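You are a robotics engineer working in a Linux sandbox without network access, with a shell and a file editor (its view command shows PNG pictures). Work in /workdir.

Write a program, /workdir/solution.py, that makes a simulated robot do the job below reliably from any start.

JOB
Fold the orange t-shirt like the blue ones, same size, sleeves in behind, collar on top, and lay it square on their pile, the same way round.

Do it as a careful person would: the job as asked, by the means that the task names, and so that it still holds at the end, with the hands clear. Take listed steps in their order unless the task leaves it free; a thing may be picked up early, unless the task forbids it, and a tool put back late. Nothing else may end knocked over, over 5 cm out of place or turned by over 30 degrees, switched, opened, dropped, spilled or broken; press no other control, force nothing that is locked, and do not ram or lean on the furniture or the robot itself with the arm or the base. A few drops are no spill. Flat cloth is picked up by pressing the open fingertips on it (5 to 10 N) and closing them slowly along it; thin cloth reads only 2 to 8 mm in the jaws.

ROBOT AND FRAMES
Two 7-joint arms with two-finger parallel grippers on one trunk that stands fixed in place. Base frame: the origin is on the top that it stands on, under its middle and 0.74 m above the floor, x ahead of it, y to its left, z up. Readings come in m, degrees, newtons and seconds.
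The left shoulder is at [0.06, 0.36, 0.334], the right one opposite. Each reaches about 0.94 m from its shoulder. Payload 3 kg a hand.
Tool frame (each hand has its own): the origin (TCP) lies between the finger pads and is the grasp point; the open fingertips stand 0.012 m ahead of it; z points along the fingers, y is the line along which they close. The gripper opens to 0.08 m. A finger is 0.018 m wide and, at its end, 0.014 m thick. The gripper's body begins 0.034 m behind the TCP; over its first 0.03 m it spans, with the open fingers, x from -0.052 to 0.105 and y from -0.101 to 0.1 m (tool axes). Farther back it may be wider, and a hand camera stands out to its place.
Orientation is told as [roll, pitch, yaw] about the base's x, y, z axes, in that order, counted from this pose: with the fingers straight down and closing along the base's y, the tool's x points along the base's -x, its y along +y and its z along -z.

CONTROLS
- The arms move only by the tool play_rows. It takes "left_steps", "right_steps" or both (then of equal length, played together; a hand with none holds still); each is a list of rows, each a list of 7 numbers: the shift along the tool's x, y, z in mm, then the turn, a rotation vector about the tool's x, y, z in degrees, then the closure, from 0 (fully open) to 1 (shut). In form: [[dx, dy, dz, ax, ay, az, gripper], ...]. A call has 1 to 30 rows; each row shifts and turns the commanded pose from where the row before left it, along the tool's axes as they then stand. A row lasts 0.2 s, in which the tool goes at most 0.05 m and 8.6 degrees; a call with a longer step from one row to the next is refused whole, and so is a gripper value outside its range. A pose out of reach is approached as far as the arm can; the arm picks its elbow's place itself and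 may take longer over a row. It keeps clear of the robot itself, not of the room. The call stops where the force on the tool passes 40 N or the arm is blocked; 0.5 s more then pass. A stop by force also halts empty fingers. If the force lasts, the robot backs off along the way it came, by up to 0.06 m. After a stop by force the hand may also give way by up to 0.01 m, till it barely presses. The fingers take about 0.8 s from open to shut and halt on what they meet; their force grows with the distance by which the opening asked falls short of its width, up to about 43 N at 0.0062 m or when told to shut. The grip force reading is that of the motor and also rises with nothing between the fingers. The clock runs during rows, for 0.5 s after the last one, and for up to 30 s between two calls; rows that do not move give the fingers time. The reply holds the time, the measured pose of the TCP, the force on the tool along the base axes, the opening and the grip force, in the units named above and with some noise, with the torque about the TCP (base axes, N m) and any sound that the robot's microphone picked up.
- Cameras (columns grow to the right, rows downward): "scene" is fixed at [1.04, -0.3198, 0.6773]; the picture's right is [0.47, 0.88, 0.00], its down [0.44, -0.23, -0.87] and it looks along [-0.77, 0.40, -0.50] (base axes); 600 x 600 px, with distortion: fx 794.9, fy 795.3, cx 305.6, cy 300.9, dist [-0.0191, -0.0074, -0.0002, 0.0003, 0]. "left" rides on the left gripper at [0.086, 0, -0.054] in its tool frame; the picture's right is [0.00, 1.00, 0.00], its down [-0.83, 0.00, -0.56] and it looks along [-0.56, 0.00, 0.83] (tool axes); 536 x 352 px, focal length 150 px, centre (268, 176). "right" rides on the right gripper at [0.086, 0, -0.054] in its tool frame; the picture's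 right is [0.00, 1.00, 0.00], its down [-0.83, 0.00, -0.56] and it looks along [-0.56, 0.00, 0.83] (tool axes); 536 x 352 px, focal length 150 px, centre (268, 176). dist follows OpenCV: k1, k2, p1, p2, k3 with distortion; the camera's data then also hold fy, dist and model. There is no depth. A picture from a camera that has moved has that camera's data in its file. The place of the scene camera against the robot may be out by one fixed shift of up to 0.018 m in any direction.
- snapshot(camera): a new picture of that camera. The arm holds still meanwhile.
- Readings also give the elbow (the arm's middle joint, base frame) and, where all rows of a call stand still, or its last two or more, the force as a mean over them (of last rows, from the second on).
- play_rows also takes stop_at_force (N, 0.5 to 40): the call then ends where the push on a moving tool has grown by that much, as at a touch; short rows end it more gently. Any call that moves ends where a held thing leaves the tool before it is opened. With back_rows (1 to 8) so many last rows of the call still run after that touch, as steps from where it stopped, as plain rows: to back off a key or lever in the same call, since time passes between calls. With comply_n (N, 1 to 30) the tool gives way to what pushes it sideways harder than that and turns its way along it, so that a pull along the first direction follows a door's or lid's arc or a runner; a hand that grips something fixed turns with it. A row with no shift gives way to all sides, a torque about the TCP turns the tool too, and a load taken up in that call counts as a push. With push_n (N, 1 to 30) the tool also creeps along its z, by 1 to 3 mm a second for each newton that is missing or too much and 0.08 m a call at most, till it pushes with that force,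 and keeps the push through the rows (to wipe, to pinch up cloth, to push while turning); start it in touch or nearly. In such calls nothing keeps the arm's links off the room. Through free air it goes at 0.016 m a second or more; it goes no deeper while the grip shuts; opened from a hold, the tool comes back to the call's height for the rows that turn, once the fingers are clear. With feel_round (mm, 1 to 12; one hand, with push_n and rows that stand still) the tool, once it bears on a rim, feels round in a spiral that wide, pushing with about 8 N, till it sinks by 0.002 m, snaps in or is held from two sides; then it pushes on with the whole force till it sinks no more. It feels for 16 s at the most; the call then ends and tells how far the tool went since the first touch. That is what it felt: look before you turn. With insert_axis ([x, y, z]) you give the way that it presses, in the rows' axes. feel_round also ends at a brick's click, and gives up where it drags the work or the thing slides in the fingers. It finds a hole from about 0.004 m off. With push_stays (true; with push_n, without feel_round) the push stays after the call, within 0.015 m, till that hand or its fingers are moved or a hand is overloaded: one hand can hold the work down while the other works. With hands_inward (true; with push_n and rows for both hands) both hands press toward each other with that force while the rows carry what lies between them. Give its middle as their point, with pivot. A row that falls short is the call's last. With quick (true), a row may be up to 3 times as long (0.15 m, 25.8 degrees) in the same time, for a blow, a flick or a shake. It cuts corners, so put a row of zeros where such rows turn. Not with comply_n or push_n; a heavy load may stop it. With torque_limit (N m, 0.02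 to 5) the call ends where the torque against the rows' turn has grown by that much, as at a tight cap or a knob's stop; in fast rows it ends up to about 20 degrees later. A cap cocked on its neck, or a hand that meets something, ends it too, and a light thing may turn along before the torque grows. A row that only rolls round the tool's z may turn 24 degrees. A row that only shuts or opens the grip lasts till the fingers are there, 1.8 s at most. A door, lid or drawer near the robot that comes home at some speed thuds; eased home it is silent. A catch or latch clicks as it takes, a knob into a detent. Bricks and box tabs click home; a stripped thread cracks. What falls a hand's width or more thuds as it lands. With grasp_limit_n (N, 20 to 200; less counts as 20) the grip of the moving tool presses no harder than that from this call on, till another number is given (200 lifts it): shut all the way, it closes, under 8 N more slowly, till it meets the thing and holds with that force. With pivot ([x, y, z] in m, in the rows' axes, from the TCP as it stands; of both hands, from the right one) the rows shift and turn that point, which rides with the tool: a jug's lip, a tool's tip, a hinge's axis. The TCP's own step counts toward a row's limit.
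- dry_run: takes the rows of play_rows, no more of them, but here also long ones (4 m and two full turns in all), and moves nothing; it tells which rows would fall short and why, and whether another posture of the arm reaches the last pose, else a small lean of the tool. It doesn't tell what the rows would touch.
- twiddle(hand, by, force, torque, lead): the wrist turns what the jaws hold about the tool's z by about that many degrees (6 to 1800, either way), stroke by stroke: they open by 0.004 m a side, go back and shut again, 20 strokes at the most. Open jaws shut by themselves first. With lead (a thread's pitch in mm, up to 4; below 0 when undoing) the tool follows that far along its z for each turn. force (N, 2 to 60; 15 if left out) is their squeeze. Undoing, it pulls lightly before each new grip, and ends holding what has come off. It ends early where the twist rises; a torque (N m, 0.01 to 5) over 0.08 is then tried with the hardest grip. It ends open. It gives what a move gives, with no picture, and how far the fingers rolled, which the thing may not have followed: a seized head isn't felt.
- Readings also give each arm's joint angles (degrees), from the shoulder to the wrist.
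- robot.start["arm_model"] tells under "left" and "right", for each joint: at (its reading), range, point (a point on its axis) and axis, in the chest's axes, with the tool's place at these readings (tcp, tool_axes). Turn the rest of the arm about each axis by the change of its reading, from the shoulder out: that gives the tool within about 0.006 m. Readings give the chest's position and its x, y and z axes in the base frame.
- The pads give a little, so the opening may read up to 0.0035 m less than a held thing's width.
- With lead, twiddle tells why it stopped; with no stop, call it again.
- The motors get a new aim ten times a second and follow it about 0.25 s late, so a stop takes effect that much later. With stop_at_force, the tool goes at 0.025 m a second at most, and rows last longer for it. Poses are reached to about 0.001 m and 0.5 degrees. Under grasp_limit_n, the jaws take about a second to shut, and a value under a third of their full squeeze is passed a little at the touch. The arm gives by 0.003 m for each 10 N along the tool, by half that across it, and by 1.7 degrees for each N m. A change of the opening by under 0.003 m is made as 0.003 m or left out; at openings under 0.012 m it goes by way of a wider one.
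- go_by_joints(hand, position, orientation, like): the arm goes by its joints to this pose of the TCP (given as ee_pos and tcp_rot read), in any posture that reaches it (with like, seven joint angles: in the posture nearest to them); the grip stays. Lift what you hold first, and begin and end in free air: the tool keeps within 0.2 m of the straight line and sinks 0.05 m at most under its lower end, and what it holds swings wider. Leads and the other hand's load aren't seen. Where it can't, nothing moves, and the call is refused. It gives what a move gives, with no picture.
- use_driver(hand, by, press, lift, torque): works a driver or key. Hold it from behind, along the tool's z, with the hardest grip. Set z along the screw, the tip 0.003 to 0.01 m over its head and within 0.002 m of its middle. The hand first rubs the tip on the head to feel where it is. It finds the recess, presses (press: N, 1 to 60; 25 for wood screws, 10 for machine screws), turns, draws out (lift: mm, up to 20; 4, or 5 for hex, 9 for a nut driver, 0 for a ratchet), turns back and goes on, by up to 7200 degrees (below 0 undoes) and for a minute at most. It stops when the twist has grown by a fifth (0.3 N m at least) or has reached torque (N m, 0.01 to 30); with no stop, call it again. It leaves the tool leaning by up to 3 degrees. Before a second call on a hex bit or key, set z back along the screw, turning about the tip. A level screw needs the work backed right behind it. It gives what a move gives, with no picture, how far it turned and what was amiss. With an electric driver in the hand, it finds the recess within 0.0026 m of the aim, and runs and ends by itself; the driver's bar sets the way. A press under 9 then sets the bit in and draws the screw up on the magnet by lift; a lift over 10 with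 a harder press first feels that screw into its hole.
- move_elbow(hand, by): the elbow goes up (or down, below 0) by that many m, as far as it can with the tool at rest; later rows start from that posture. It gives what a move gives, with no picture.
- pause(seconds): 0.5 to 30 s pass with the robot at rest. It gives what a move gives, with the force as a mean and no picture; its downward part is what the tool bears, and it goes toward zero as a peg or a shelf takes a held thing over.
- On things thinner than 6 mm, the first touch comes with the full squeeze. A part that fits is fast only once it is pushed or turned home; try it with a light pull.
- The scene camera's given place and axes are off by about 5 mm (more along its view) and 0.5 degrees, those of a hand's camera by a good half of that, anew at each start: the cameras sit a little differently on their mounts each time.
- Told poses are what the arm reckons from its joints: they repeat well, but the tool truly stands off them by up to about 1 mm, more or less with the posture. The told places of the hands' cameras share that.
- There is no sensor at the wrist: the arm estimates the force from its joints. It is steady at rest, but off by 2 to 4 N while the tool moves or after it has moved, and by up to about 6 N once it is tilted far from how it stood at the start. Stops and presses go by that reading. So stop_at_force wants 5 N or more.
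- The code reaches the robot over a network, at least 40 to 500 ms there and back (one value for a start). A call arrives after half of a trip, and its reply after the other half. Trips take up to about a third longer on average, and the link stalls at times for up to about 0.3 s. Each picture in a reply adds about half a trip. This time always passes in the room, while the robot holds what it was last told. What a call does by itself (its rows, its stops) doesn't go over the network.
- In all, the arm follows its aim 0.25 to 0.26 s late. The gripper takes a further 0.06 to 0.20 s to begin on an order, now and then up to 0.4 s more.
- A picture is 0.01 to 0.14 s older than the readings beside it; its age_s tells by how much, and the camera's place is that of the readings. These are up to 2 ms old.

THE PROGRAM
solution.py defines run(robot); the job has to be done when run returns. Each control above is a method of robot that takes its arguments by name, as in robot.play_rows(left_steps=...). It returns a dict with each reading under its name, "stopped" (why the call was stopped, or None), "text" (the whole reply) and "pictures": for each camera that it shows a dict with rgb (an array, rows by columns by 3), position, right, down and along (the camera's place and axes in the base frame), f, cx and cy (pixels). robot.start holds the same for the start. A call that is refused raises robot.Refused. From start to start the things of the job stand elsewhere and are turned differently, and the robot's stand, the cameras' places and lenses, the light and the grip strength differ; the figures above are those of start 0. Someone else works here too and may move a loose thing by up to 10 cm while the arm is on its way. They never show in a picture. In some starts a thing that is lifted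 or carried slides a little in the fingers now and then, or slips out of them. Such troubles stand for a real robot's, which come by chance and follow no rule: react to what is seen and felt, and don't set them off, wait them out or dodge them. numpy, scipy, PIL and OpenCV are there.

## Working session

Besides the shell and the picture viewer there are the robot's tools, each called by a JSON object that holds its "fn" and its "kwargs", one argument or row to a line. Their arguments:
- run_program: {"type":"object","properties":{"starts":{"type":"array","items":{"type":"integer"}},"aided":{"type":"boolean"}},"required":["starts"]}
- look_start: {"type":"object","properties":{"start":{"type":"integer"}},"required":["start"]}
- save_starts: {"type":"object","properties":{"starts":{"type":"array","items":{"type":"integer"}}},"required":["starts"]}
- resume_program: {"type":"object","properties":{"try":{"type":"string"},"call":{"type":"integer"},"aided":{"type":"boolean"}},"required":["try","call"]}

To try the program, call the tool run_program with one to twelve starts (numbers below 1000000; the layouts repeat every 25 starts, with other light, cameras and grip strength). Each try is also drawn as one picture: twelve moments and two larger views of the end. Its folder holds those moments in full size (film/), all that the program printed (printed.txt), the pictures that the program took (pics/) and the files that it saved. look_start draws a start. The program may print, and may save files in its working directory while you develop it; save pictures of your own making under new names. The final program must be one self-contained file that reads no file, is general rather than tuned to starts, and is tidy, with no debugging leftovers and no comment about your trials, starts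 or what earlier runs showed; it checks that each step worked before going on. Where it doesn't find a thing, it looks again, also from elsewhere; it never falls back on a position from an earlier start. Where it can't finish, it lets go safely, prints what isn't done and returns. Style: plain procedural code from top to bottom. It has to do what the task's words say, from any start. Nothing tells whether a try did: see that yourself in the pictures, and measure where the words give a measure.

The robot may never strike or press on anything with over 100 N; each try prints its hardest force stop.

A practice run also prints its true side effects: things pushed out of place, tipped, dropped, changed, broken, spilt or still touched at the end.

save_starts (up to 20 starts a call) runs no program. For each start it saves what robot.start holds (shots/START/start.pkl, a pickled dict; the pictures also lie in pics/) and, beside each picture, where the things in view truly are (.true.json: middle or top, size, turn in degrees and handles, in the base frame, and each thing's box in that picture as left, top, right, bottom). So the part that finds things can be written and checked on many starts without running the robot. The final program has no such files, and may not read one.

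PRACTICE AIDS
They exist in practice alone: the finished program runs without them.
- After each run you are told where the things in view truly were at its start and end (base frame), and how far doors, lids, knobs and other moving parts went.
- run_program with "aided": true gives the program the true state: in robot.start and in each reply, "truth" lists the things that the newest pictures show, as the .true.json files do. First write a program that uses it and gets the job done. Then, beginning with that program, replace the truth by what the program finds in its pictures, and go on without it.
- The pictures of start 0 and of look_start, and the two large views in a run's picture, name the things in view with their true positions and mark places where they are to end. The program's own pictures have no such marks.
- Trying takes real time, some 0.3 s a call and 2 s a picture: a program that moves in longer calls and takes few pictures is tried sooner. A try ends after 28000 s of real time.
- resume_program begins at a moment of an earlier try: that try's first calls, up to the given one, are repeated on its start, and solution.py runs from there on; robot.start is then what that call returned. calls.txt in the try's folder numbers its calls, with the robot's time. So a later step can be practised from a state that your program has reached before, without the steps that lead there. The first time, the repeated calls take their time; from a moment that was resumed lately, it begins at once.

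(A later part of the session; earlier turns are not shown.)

View /workdir/my/b.png

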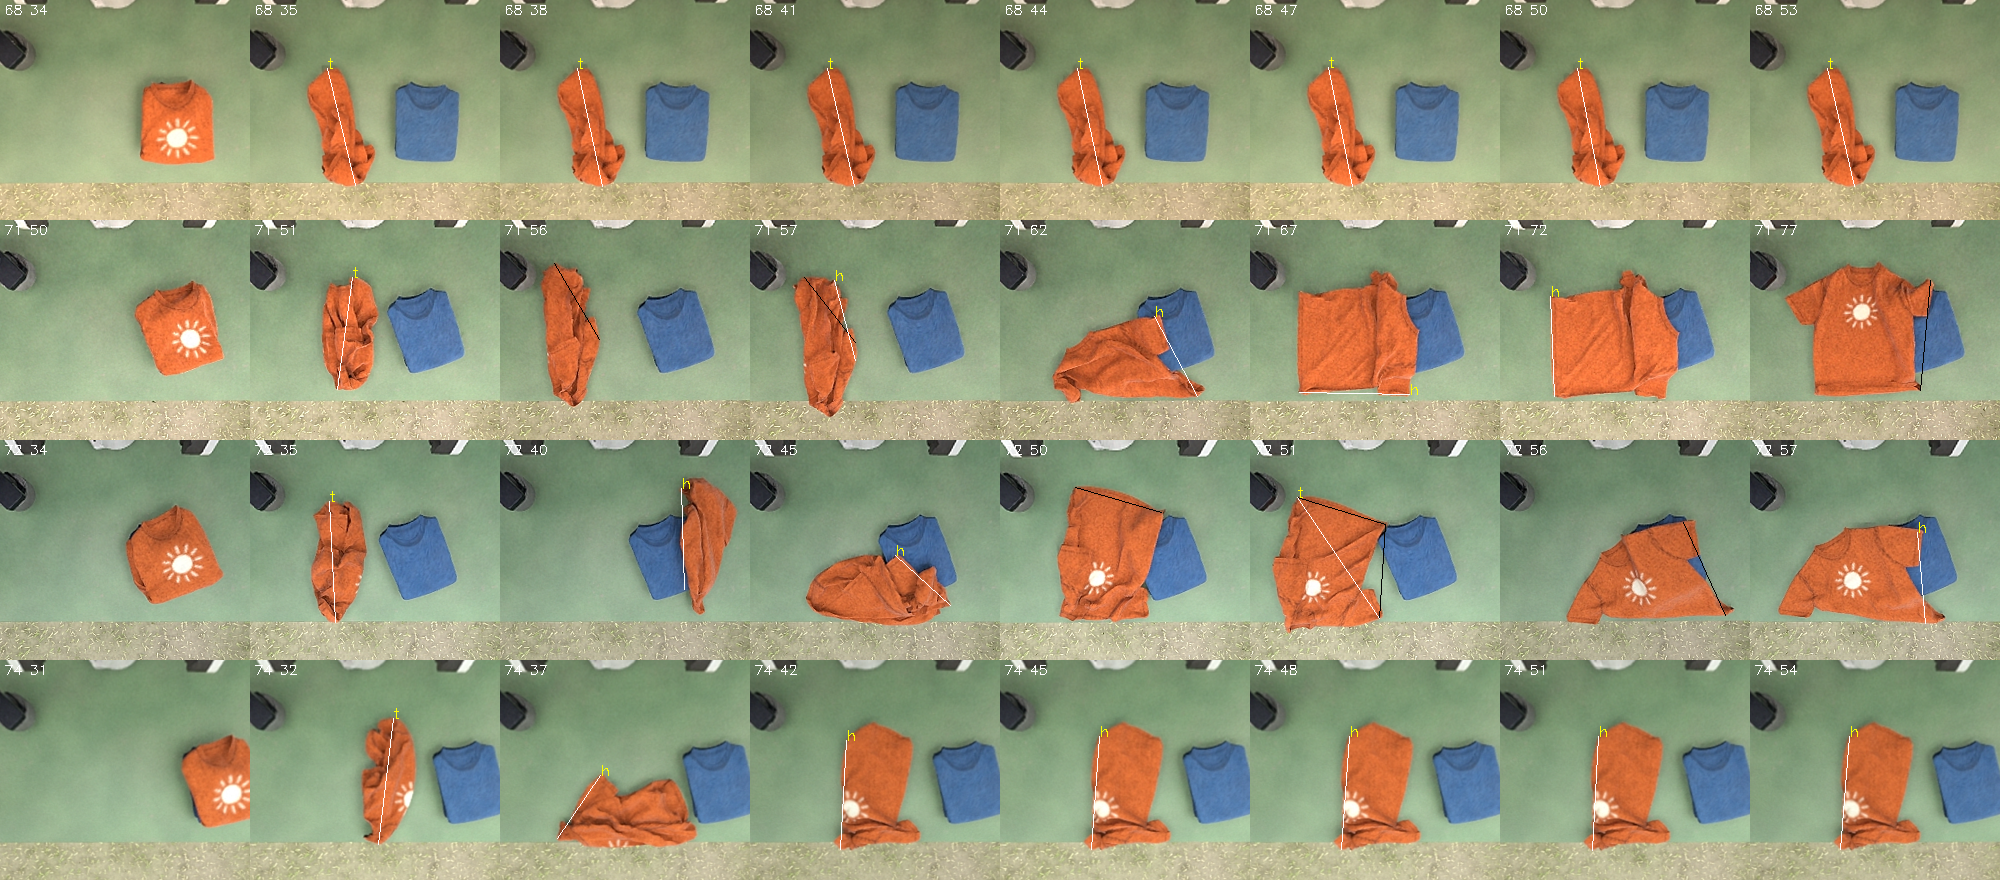

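```bash
cd /workdir; wc -l src/p*.py; cat src/p0_head.py src/p1_see.py
```

```text
   77 src/p0_head.py
  242 src/p1_see.py
  396 src/p2_move.py
  188 src/p3_spread.py
  295 src/p4_fold.py
   28 src/p9_run.py
 1226 total
"""Spread the orange t-shirt, fold it like the blue ones and lay it on their pile.

Lengths are in metres, angles in degrees. A heading is a direction on the table, counted from the
base's x axis. A place on the shirt is (a, b): a from the hem toward the collar, b to the right.
"""
import itertools
import pickle  # DEBUG

import cv2
import numpy as np
from scipy import ndimage, optimize
from scipy.spatial.transform import Rotation

HANDS = ("left", "right")
SHOULDER = {"left": np.array([0.06, 0.36, 0.334]), "right": np.array([0.06, -0.36, 0.334])}
DOWN = np.diag([-1.0, 1.0, -1.0])
PILE_TOP = 0.042
APART, FOREARM = 0.172, 0.02

# The underside of a hand in its tool frame, without the fingers: the body and the camera.
UNDERSIDE = np.array([(x, y, -0.034) for x in (-0.05, 0, 0.035) for y in np.linspace(-0.1, 0.1, 7)]
                     + [(x, y, -0.034) for x in (0.07, 0.107) for y in (-0.03, 0.03)])

# Half the outline of the flat shirt, without its sleeve.
HALF_WIDTH, LENGTH = 0.158, 0.43
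BODY = np.array([(0, 0), (0, HALF_WIDTH), (0.25, HALF_WIDTH), (0.39, 0.13), (LENGTH, 0.047), (0.415, 0)])

# Pictures are redrawn as maps of the table with square cells.
CELL = 0.002
CORNER = np.array([-0.1, -0.4])
GRID = np.stack(np.meshgrid(np.arange(-0.1, 0.95, CELL), np.arange(-0.4, 0.75, CELL), indexing="ij"), -1)

world = {}              # the robot, its last reply, the commanded poses, the table and the pile


def log(*words):  # DEBUG
    with open("log.txt", "a") as f:  # DEBUG
        print(*[np.round(w, 3).tolist() if isinstance(w, (np.ndarray, float)) else {k[0]: np.round(v, 3).tolist() for k, v in w.items()} if isinstance(w, dict) and "name" not in w else w for w in words], file=f)  # DEBUG
# DEBUG
# DEBUG
# ---------------------------------------------------------------- plane geometry

def unit(angle):
    return np.array([np.cos(np.radians(angle)), np.sin(np.radians(angle))])


def heading(vector):
    return float(np.degrees(np.arctan2(vector[1], vector[0])))


def wrap(angle, near=0.0):
    return (angle - near + 180) % 360 - 180 + near


def place(frame, ab):
    """Base coordinates of points (a, b) in a frame (x, y, heading)."""
    ab = np.asarray(ab, float)
    return np.asarray(frame[:2]) + ab[..., :1] * unit(frame[2]) + ab[..., 1:] * unit(frame[2] - 90)


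def local(frame, xy):
    """The reverse of place."""
    d = np.asarray(xy, float) - frame[:2]
    return np.stack([d @ unit(frame[2]), d @ unit(frame[2] - 90)], -1)


def along_path(points, spacing=0.005):
    points = np.asarray(points, float)
    run = np.r_[0, np.cumsum(np.linalg.norm(np.diff(points, axis=0), axis=1))]
    steps = np.arange(0, run[-1], spacing)
    return np.stack([np.interp(steps, run, points[:, k]) for k in (0, 1)], -1)


def mirrored(half):
    return np.vstack([half, half[::-1] * [1, -1]])


# ---------------------------------------------------------------- pictures as maps

def sample(image, xy):
    cells = (np.asarray(xy, float) - CORNER) / CELL
    return ndimage.map_coordinates(image, np.moveaxis(cells, -1, 0), output=float, order=1, mode="nearest")


def depth_in(mask):
    """Distance to the mask's border: positive inside it, negative outside."""
    inside, outside = (cv2.distanceTransform(m.astype(np.uint8), cv2.DIST_L2, 5) for m in (mask, ~mask))
    return CELL * np.where(mask, inside - 0.5, 0.5 - outside)


def outline(mask):
    contours = cv2.findContours(mask.astype(np.uint8), cv2.RETR_EXTERNAL, cv2.CHAIN_APPROX_NONE)[0]
    return CORNER + CELL * max(contours, key=cv2.contourArea)[:, 0, ::-1]


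def area(mask):
    return mask.sum() * CELL ** 2


def largest(mask):
    labels, count = ndimage.label(ndimage.binary_opening(mask, iterations=1))
    if not count:
        return np.zeros_like(mask)
    return ndimage.binary_fill_holes(labels == 1 + np.argmax(np.bincount(labels.ravel())[1:]))


def redraw(picture, height):
    """A hand camera's picture as a map of a surface at this height, and where that map is good."""
    rays = np.dstack([GRID, np.broadcast_to(height, GRID.shape[:2])]) - picture["position"]
    ahead = np.maximum(rays @ picture["along"], 1e-3)
    column = picture["cx"] + picture["f"] * (rays @ picture["right"]) / ahead
    row = picture["cy"] + picture["f"] * (rays @ picture["down"]) / ahead
    rgb = cv2.remap(np.float32(picture["rgb"]), np.float32(column), np.float32(row), cv2.INTER_LINEAR)
    aside, low = np.abs(column - picture["cx"]) / picture["f"], (row - picture["cy"]) / picture["f"]
    clear_of_fingers = (low < 0.26) | ((aside < 4.1 * picture["opening"]) & (low < 0.78))
    seen = clear_of_fingers & (row > 1) & (column > 1) & (column < picture["rgb"].shape[1] - 2)
    return cv2.GaussianBlur(rgb, (0, 0), 0.7), seen


def excess(rgb, first, second):
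    return (rgb[..., first] - rgb[..., second]) / (rgb[..., first] + rgb[..., second] + 1)


def is_orange(rgb):
    return (excess(rgb, 0, 1) > 0.14) & (excess(rgb, 0, 2) > 0.3)


def is_blue(rgb):
    return (excess(rgb, 2, 0) > 0.16) & (excess(rgb, 2, 1) > 0.04)


def lines_in(rgb, fine, coarse):
    """How strongly seams or wrinkles between these two widths, in cells, show at each place."""
    shade = np.log(rgb.sum(-1) + 1)
    return np.abs(cv2.GaussianBlur(shade, (0, 0), fine) - cv2.GaussianBlur(shade, (0, 0), coarse))


def beyond(frame, length, width, xy):
    """Distance from the outline of a rectangle round a frame: positive outside it, negative inside."""
    out = np.abs(local(frame, xy)) - [length / 2, width / 2]
    return np.linalg.norm(np.maximum(out, 0), axis=-1) + np.minimum(out.max(-1), 0)


def box(mask, near):
    """The rectangle that fits the mask's outline: its middle's frame, headed nearest to near, length and width."""
    rim = outline(mask)
    middle, sides, turn = cv2.minAreaRect(np.float32(rim * 1000))
    start = np.r_[np.array(middle) / 1000, turn, np.array(sides) / 1000 - 0.006]
    fit = optimize.least_squares(lambda x: beyond(x[:3], x[3], x[4], rim), start, loss="soft_l1", f_scale=0.002,
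                                 x_scale=[1, 1, 500, 1, 1]).x
    quarters = round((near - fit[2]) / 90)
    length, width = np.roll(fit[3:], quarters) + CELL
    return fit[:3] + [0, 0, 90 * quarters], length, width


def bounds(mask, angle):
    """The smallest rectangle with this heading that holds the mask: its middle's frame, length and width."""
    frame = np.r_[0, 0, angle]
    rim = local(frame, outline(mask))
    return np.r_[place(frame, (rim.min(0) + rim.max(0)) / 2), angle], *(np.ptp(rim, axis=0) + CELL)


# ---------------------------------------------------------------- finding things

def find_table(picture):
    """The frame on the table's front edge that is nearest to the robot, headed across the table."""
    rgb, seen = redraw(picture, 0.0)
    grey = rgb.sum(-1)
    grain = cv2.GaussianBlur(np.abs(grey - cv2.GaussianBlur(grey, (0, 0), 4)), (0, 0), 2) / (grey + 1)
    green = excess(rgb, 1, 0)
    ground = seen & ~ndimage.binary_dilation(is_orange(rgb) | is_blue(rgb), iterations=10)
    along, across = np.arange(-0.3, 0.6, 0.01), np.arange(0.004, 0.03, 0.004)

    def contrast(edge):
        frame = np.r_[edge[0] * unit(edge[1]), edge[1] + 180]
        inner, outer = (place(frame, np.stack(np.meshgrid(side * across, along), -1)) for side in (1, -1))
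        good = (sample(ground, inner) > 0.9) & (sample(ground, outer) > 0.9)
        step = sample(green, inner) - sample(green, outer) + sample(grain, outer) - sample(grain, inner)
        return np.sum(np.clip(step, -0.08, 0.08) * good) / good.size

    rough = max(itertools.product(np.arange(0.25, 0.55, 0.02), range(-70, -19, 5)), key=contrast)
    fine = max(itertools.product(rough[0] + np.arange(-0.02, 0.021, 0.003), rough[1] + np.arange(-4, 4.1)), key=contrast)
    if contrast(fine) < 0.015:
        return None
    return np.r_[fine[0] * unit(fine[1]), fine[1] + 180]


def find_pile(picture):
    """The pile's frame, headed toward its collar, with its length and width; None if not seen whole."""
    rgb, seen = redraw(picture, PILE_TOP - 0.004)
    mask = largest(is_blue(rgb) & seen)
    if area(mask) < 0.02 or (ndimage.binary_dilation(mask, iterations=2) & ~seen).any():
        return None
    frame, length, width = box(mask, 0)
    frame, length, width = bounds(mask, frame[2] + 90 * (width > length))
    rim = local(frame, outline(mask))
    lines = lines_in(rgb, 1, 3)
    inner = (depth_in(mask) > 0.016)
    ab = local(frame, GRID)
    signs = []
    for end in (1, -1):
        reach = [(end * rim[np.abs(np.abs(rim[:, 1]) - b) < 0.008, 0]).max() for b in (0, width / 4)]
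        collar = inner & (end * ab[..., 0] > length / 2 - 0.075) & (np.abs(ab[..., 1]) < width / 3)
        signs.append((reach[1] - reach[0]) / 0.006 + np.log(lines[collar].mean()) / 0.4)
        log("pile end", reach[1] - reach[0], lines[collar].mean() * 100)  # DEBUG
    if signs[1] > signs[0]:
        frame[2] += 180
    return {"frame": frame, "length": length + 0.008, "width": width + 0.003}


def off_pile(xy):
    """Distance from the pile's outline: positive outside it, negative on top of it."""
    pile = world["pile"]
    return beyond(pile["frame"], pile["length"], pile["width"], xy)


def pile_has_moved(picture, leeway):
    rgb, seen = redraw(picture, PILE_TOP)
    return area(largest(is_blue(rgb) & seen) & (off_pile(GRID) > leeway)) > 0.0015


def surface(xy):
    """Height of what a cloth lies on: the table, or the pile with the slope that cloth takes round it."""
    return PILE_TOP * np.clip(1 - off_pile(xy) / 0.03, 0, 1)


def find_shirt(picture, height):
    """The shirt's mask and the middle of its white print, if that shows; None if no shirt is seen."""
    rgb, seen = redraw(picture, height)
    orange = is_orange(rgb) & seen & (GRID[..., 0] > -0.04)
    mask = largest(ndimage.binary_closing(orange, iterations=2))
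    if area(mask) < 0.008:
        return None
    pale = (rgb[..., 2] > 0.62 * rgb[..., 0]) & (rgb[..., 0] > 0.8 * np.median(rgb[mask & orange, 0]))
    white = pale & (depth_in(mask) > 0.008)
    return {"mask": mask, "print": GRID[white].mean(0) if area(white) > 0.0003 else None, "wrinkles": lines_in(rgb, 1.5, 5),
            "whole": not (ndimage.binary_dilation(mask, iterations=2) & ~seen).any()}


def fit_flat(mask, turns=range(15, 375, 30), sides=(1, -1)):
    """The frame of the flat shirt that fits the mask best, and the share of its outline that agrees.

    Only the given sides of the shirt are taken to lie open.
    """
    depth = depth_in(mask)
    half = np.vstack([along_path([BODY[0], BODY[1], (0.2, HALF_WIDTH)]), along_path(BODY[3:])])
    edges = np.vstack([(half if side in sides else half[half[:, 1] < 0.06]) * [1, side] for side in (1, -1)])
    armholes = np.vstack([along_path(BODY[2:4]) * [1, side] for side in sides])

    def misfit(x):
        return np.r_[sample(depth, place(x[:3], edges * x[3:])),
                     np.minimum(sample(depth, place(x[:3], armholes * x[3:])), 0), 0.2 * (x[3:] - 1)]

    middle = GRID[mask].mean(0)
    limits = ([-2, -2, -720, 0.9, 0.9], [2, 2, 720, 1.03, 1.03])
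    starts = [np.r_[place(np.r_[middle, turn], (-0.21, -0.04 * sum(sides))), turn, 0.97, 0.98] for turn in turns]
    fits = [optimize.least_squares(misfit, start, bounds=limits, loss="soft_l1", f_scale=0.004,
                                   x_scale=[1, 1, 300, 3, 3], max_nfev=25) for start in starts]
    best = min(fits, key=lambda fit: fit.cost)
    log("flat fit", best.x, float(np.mean(np.abs(best.fun[:len(edges)]) < 0.012)), best.cost * 1000)  # DEBUG
    return np.r_[best.x[:2], best.x[2] % 360], np.mean(np.abs(best.fun[:len(edges)]) < 0.012)


def follow_collar(strip, mask):
    """The frame at the top of a strip, now that its collar end has been drawn to where the mask shows it."""
    frame = strip["frame"]
    rim = local(frame, outline(strip["mask"]))
    rim -= [rim[:, 0].max(), 0]
    start = np.r_[place(frame, (local(frame, outline(mask))[:, 0].max(), 0)), frame[2]]
    depth, top = depth_in(mask), rim[rim[:, 0] > -0.15]
    return optimize.least_squares(lambda x: sample(depth, place(x, top)), start, loss="soft_l1", f_scale=0.002,
                                  x_scale=[1, 1, 300]).x


def corners(mask):
    hull = cv2.convexHull(np.float32(outline(mask) * 1000))
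    return cv2.approxPolyDP(hull, 8, True)[:, 0].astype(float) / 1000


def hem_score(shirt, first, second):
    """How much the edge between two corners looks like the hem: straight, with the body behind it."""
    width = np.linalg.norm(second - first)
    marks = [] if shirt["print"] is None else [np.linalg.norm(shirt["print"] - c) for c in (first, second)]
    if not 0.22 < width < 0.35 or min(marks, default=1) < 0.21:
        return 0.0
    ab = np.stack(np.meshgrid(np.arange(-0.05, 0.18, 0.005), np.arange(-0.23, 0.23, 0.005)), -1)
    model = (ab[..., 0] > 0) & (np.abs(ab[..., 1]) < width / 2)
    best = 0.0
    for side, skew in itertools.product((90, -90), (-0.5, -0.25, 0, 0.25, 0.5)):
        frame = np.r_[(first + second) / 2, heading(second - first) + side]
        cloth = sample(shirt["mask"], place(frame, ab + ab[..., :1] * [0, skew])) > 0.5
        best = max(best, (cloth & model).sum() / (cloth | model).sum())
    return best


def pinch_spot(mask, corner, other, inset):
    """Where to close on a corner: a little toward the other one, on the cloth's edge or amid a narrow tip."""
    frame = np.r_[place(np.r_[corner, heading(other - corner)], (inset, 0)), heading(other - corner) + 90]
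    low, high = np.nan_to_num(span(mask, frame, 0, -0.045, 0.046))
    shift = (low + high) / 2
    if high > 0.044 and low > -0.03:
        shift = low + inset / 5
    if low < -0.044 and high < 0.03:
        shift = high - inset / 5
    return place(frame, (shift, 0))


def span(mask, frame, b, low, high):
    """From where to where the cloth reaches along the line b of a frame, between a = low and a = high."""
    a = np.arange(low, high, 0.001)
    cloth = a[sample(mask, place(frame, np.c_[a, np.full_like(a, b)])) > 0.5]
    return (cloth[0], cloth[-1]) if len(cloth) else (np.nan, np.nan)


def side_at(mask, frame, a, side):
    """How far the cloth reaches out to this side (1 right, -1 left) of a frame at the place a."""
    return span(mask, np.r_[place(frame, (a, 0)), frame[2] - 90 * side], 0, -0.05, 0.3)[1]
```

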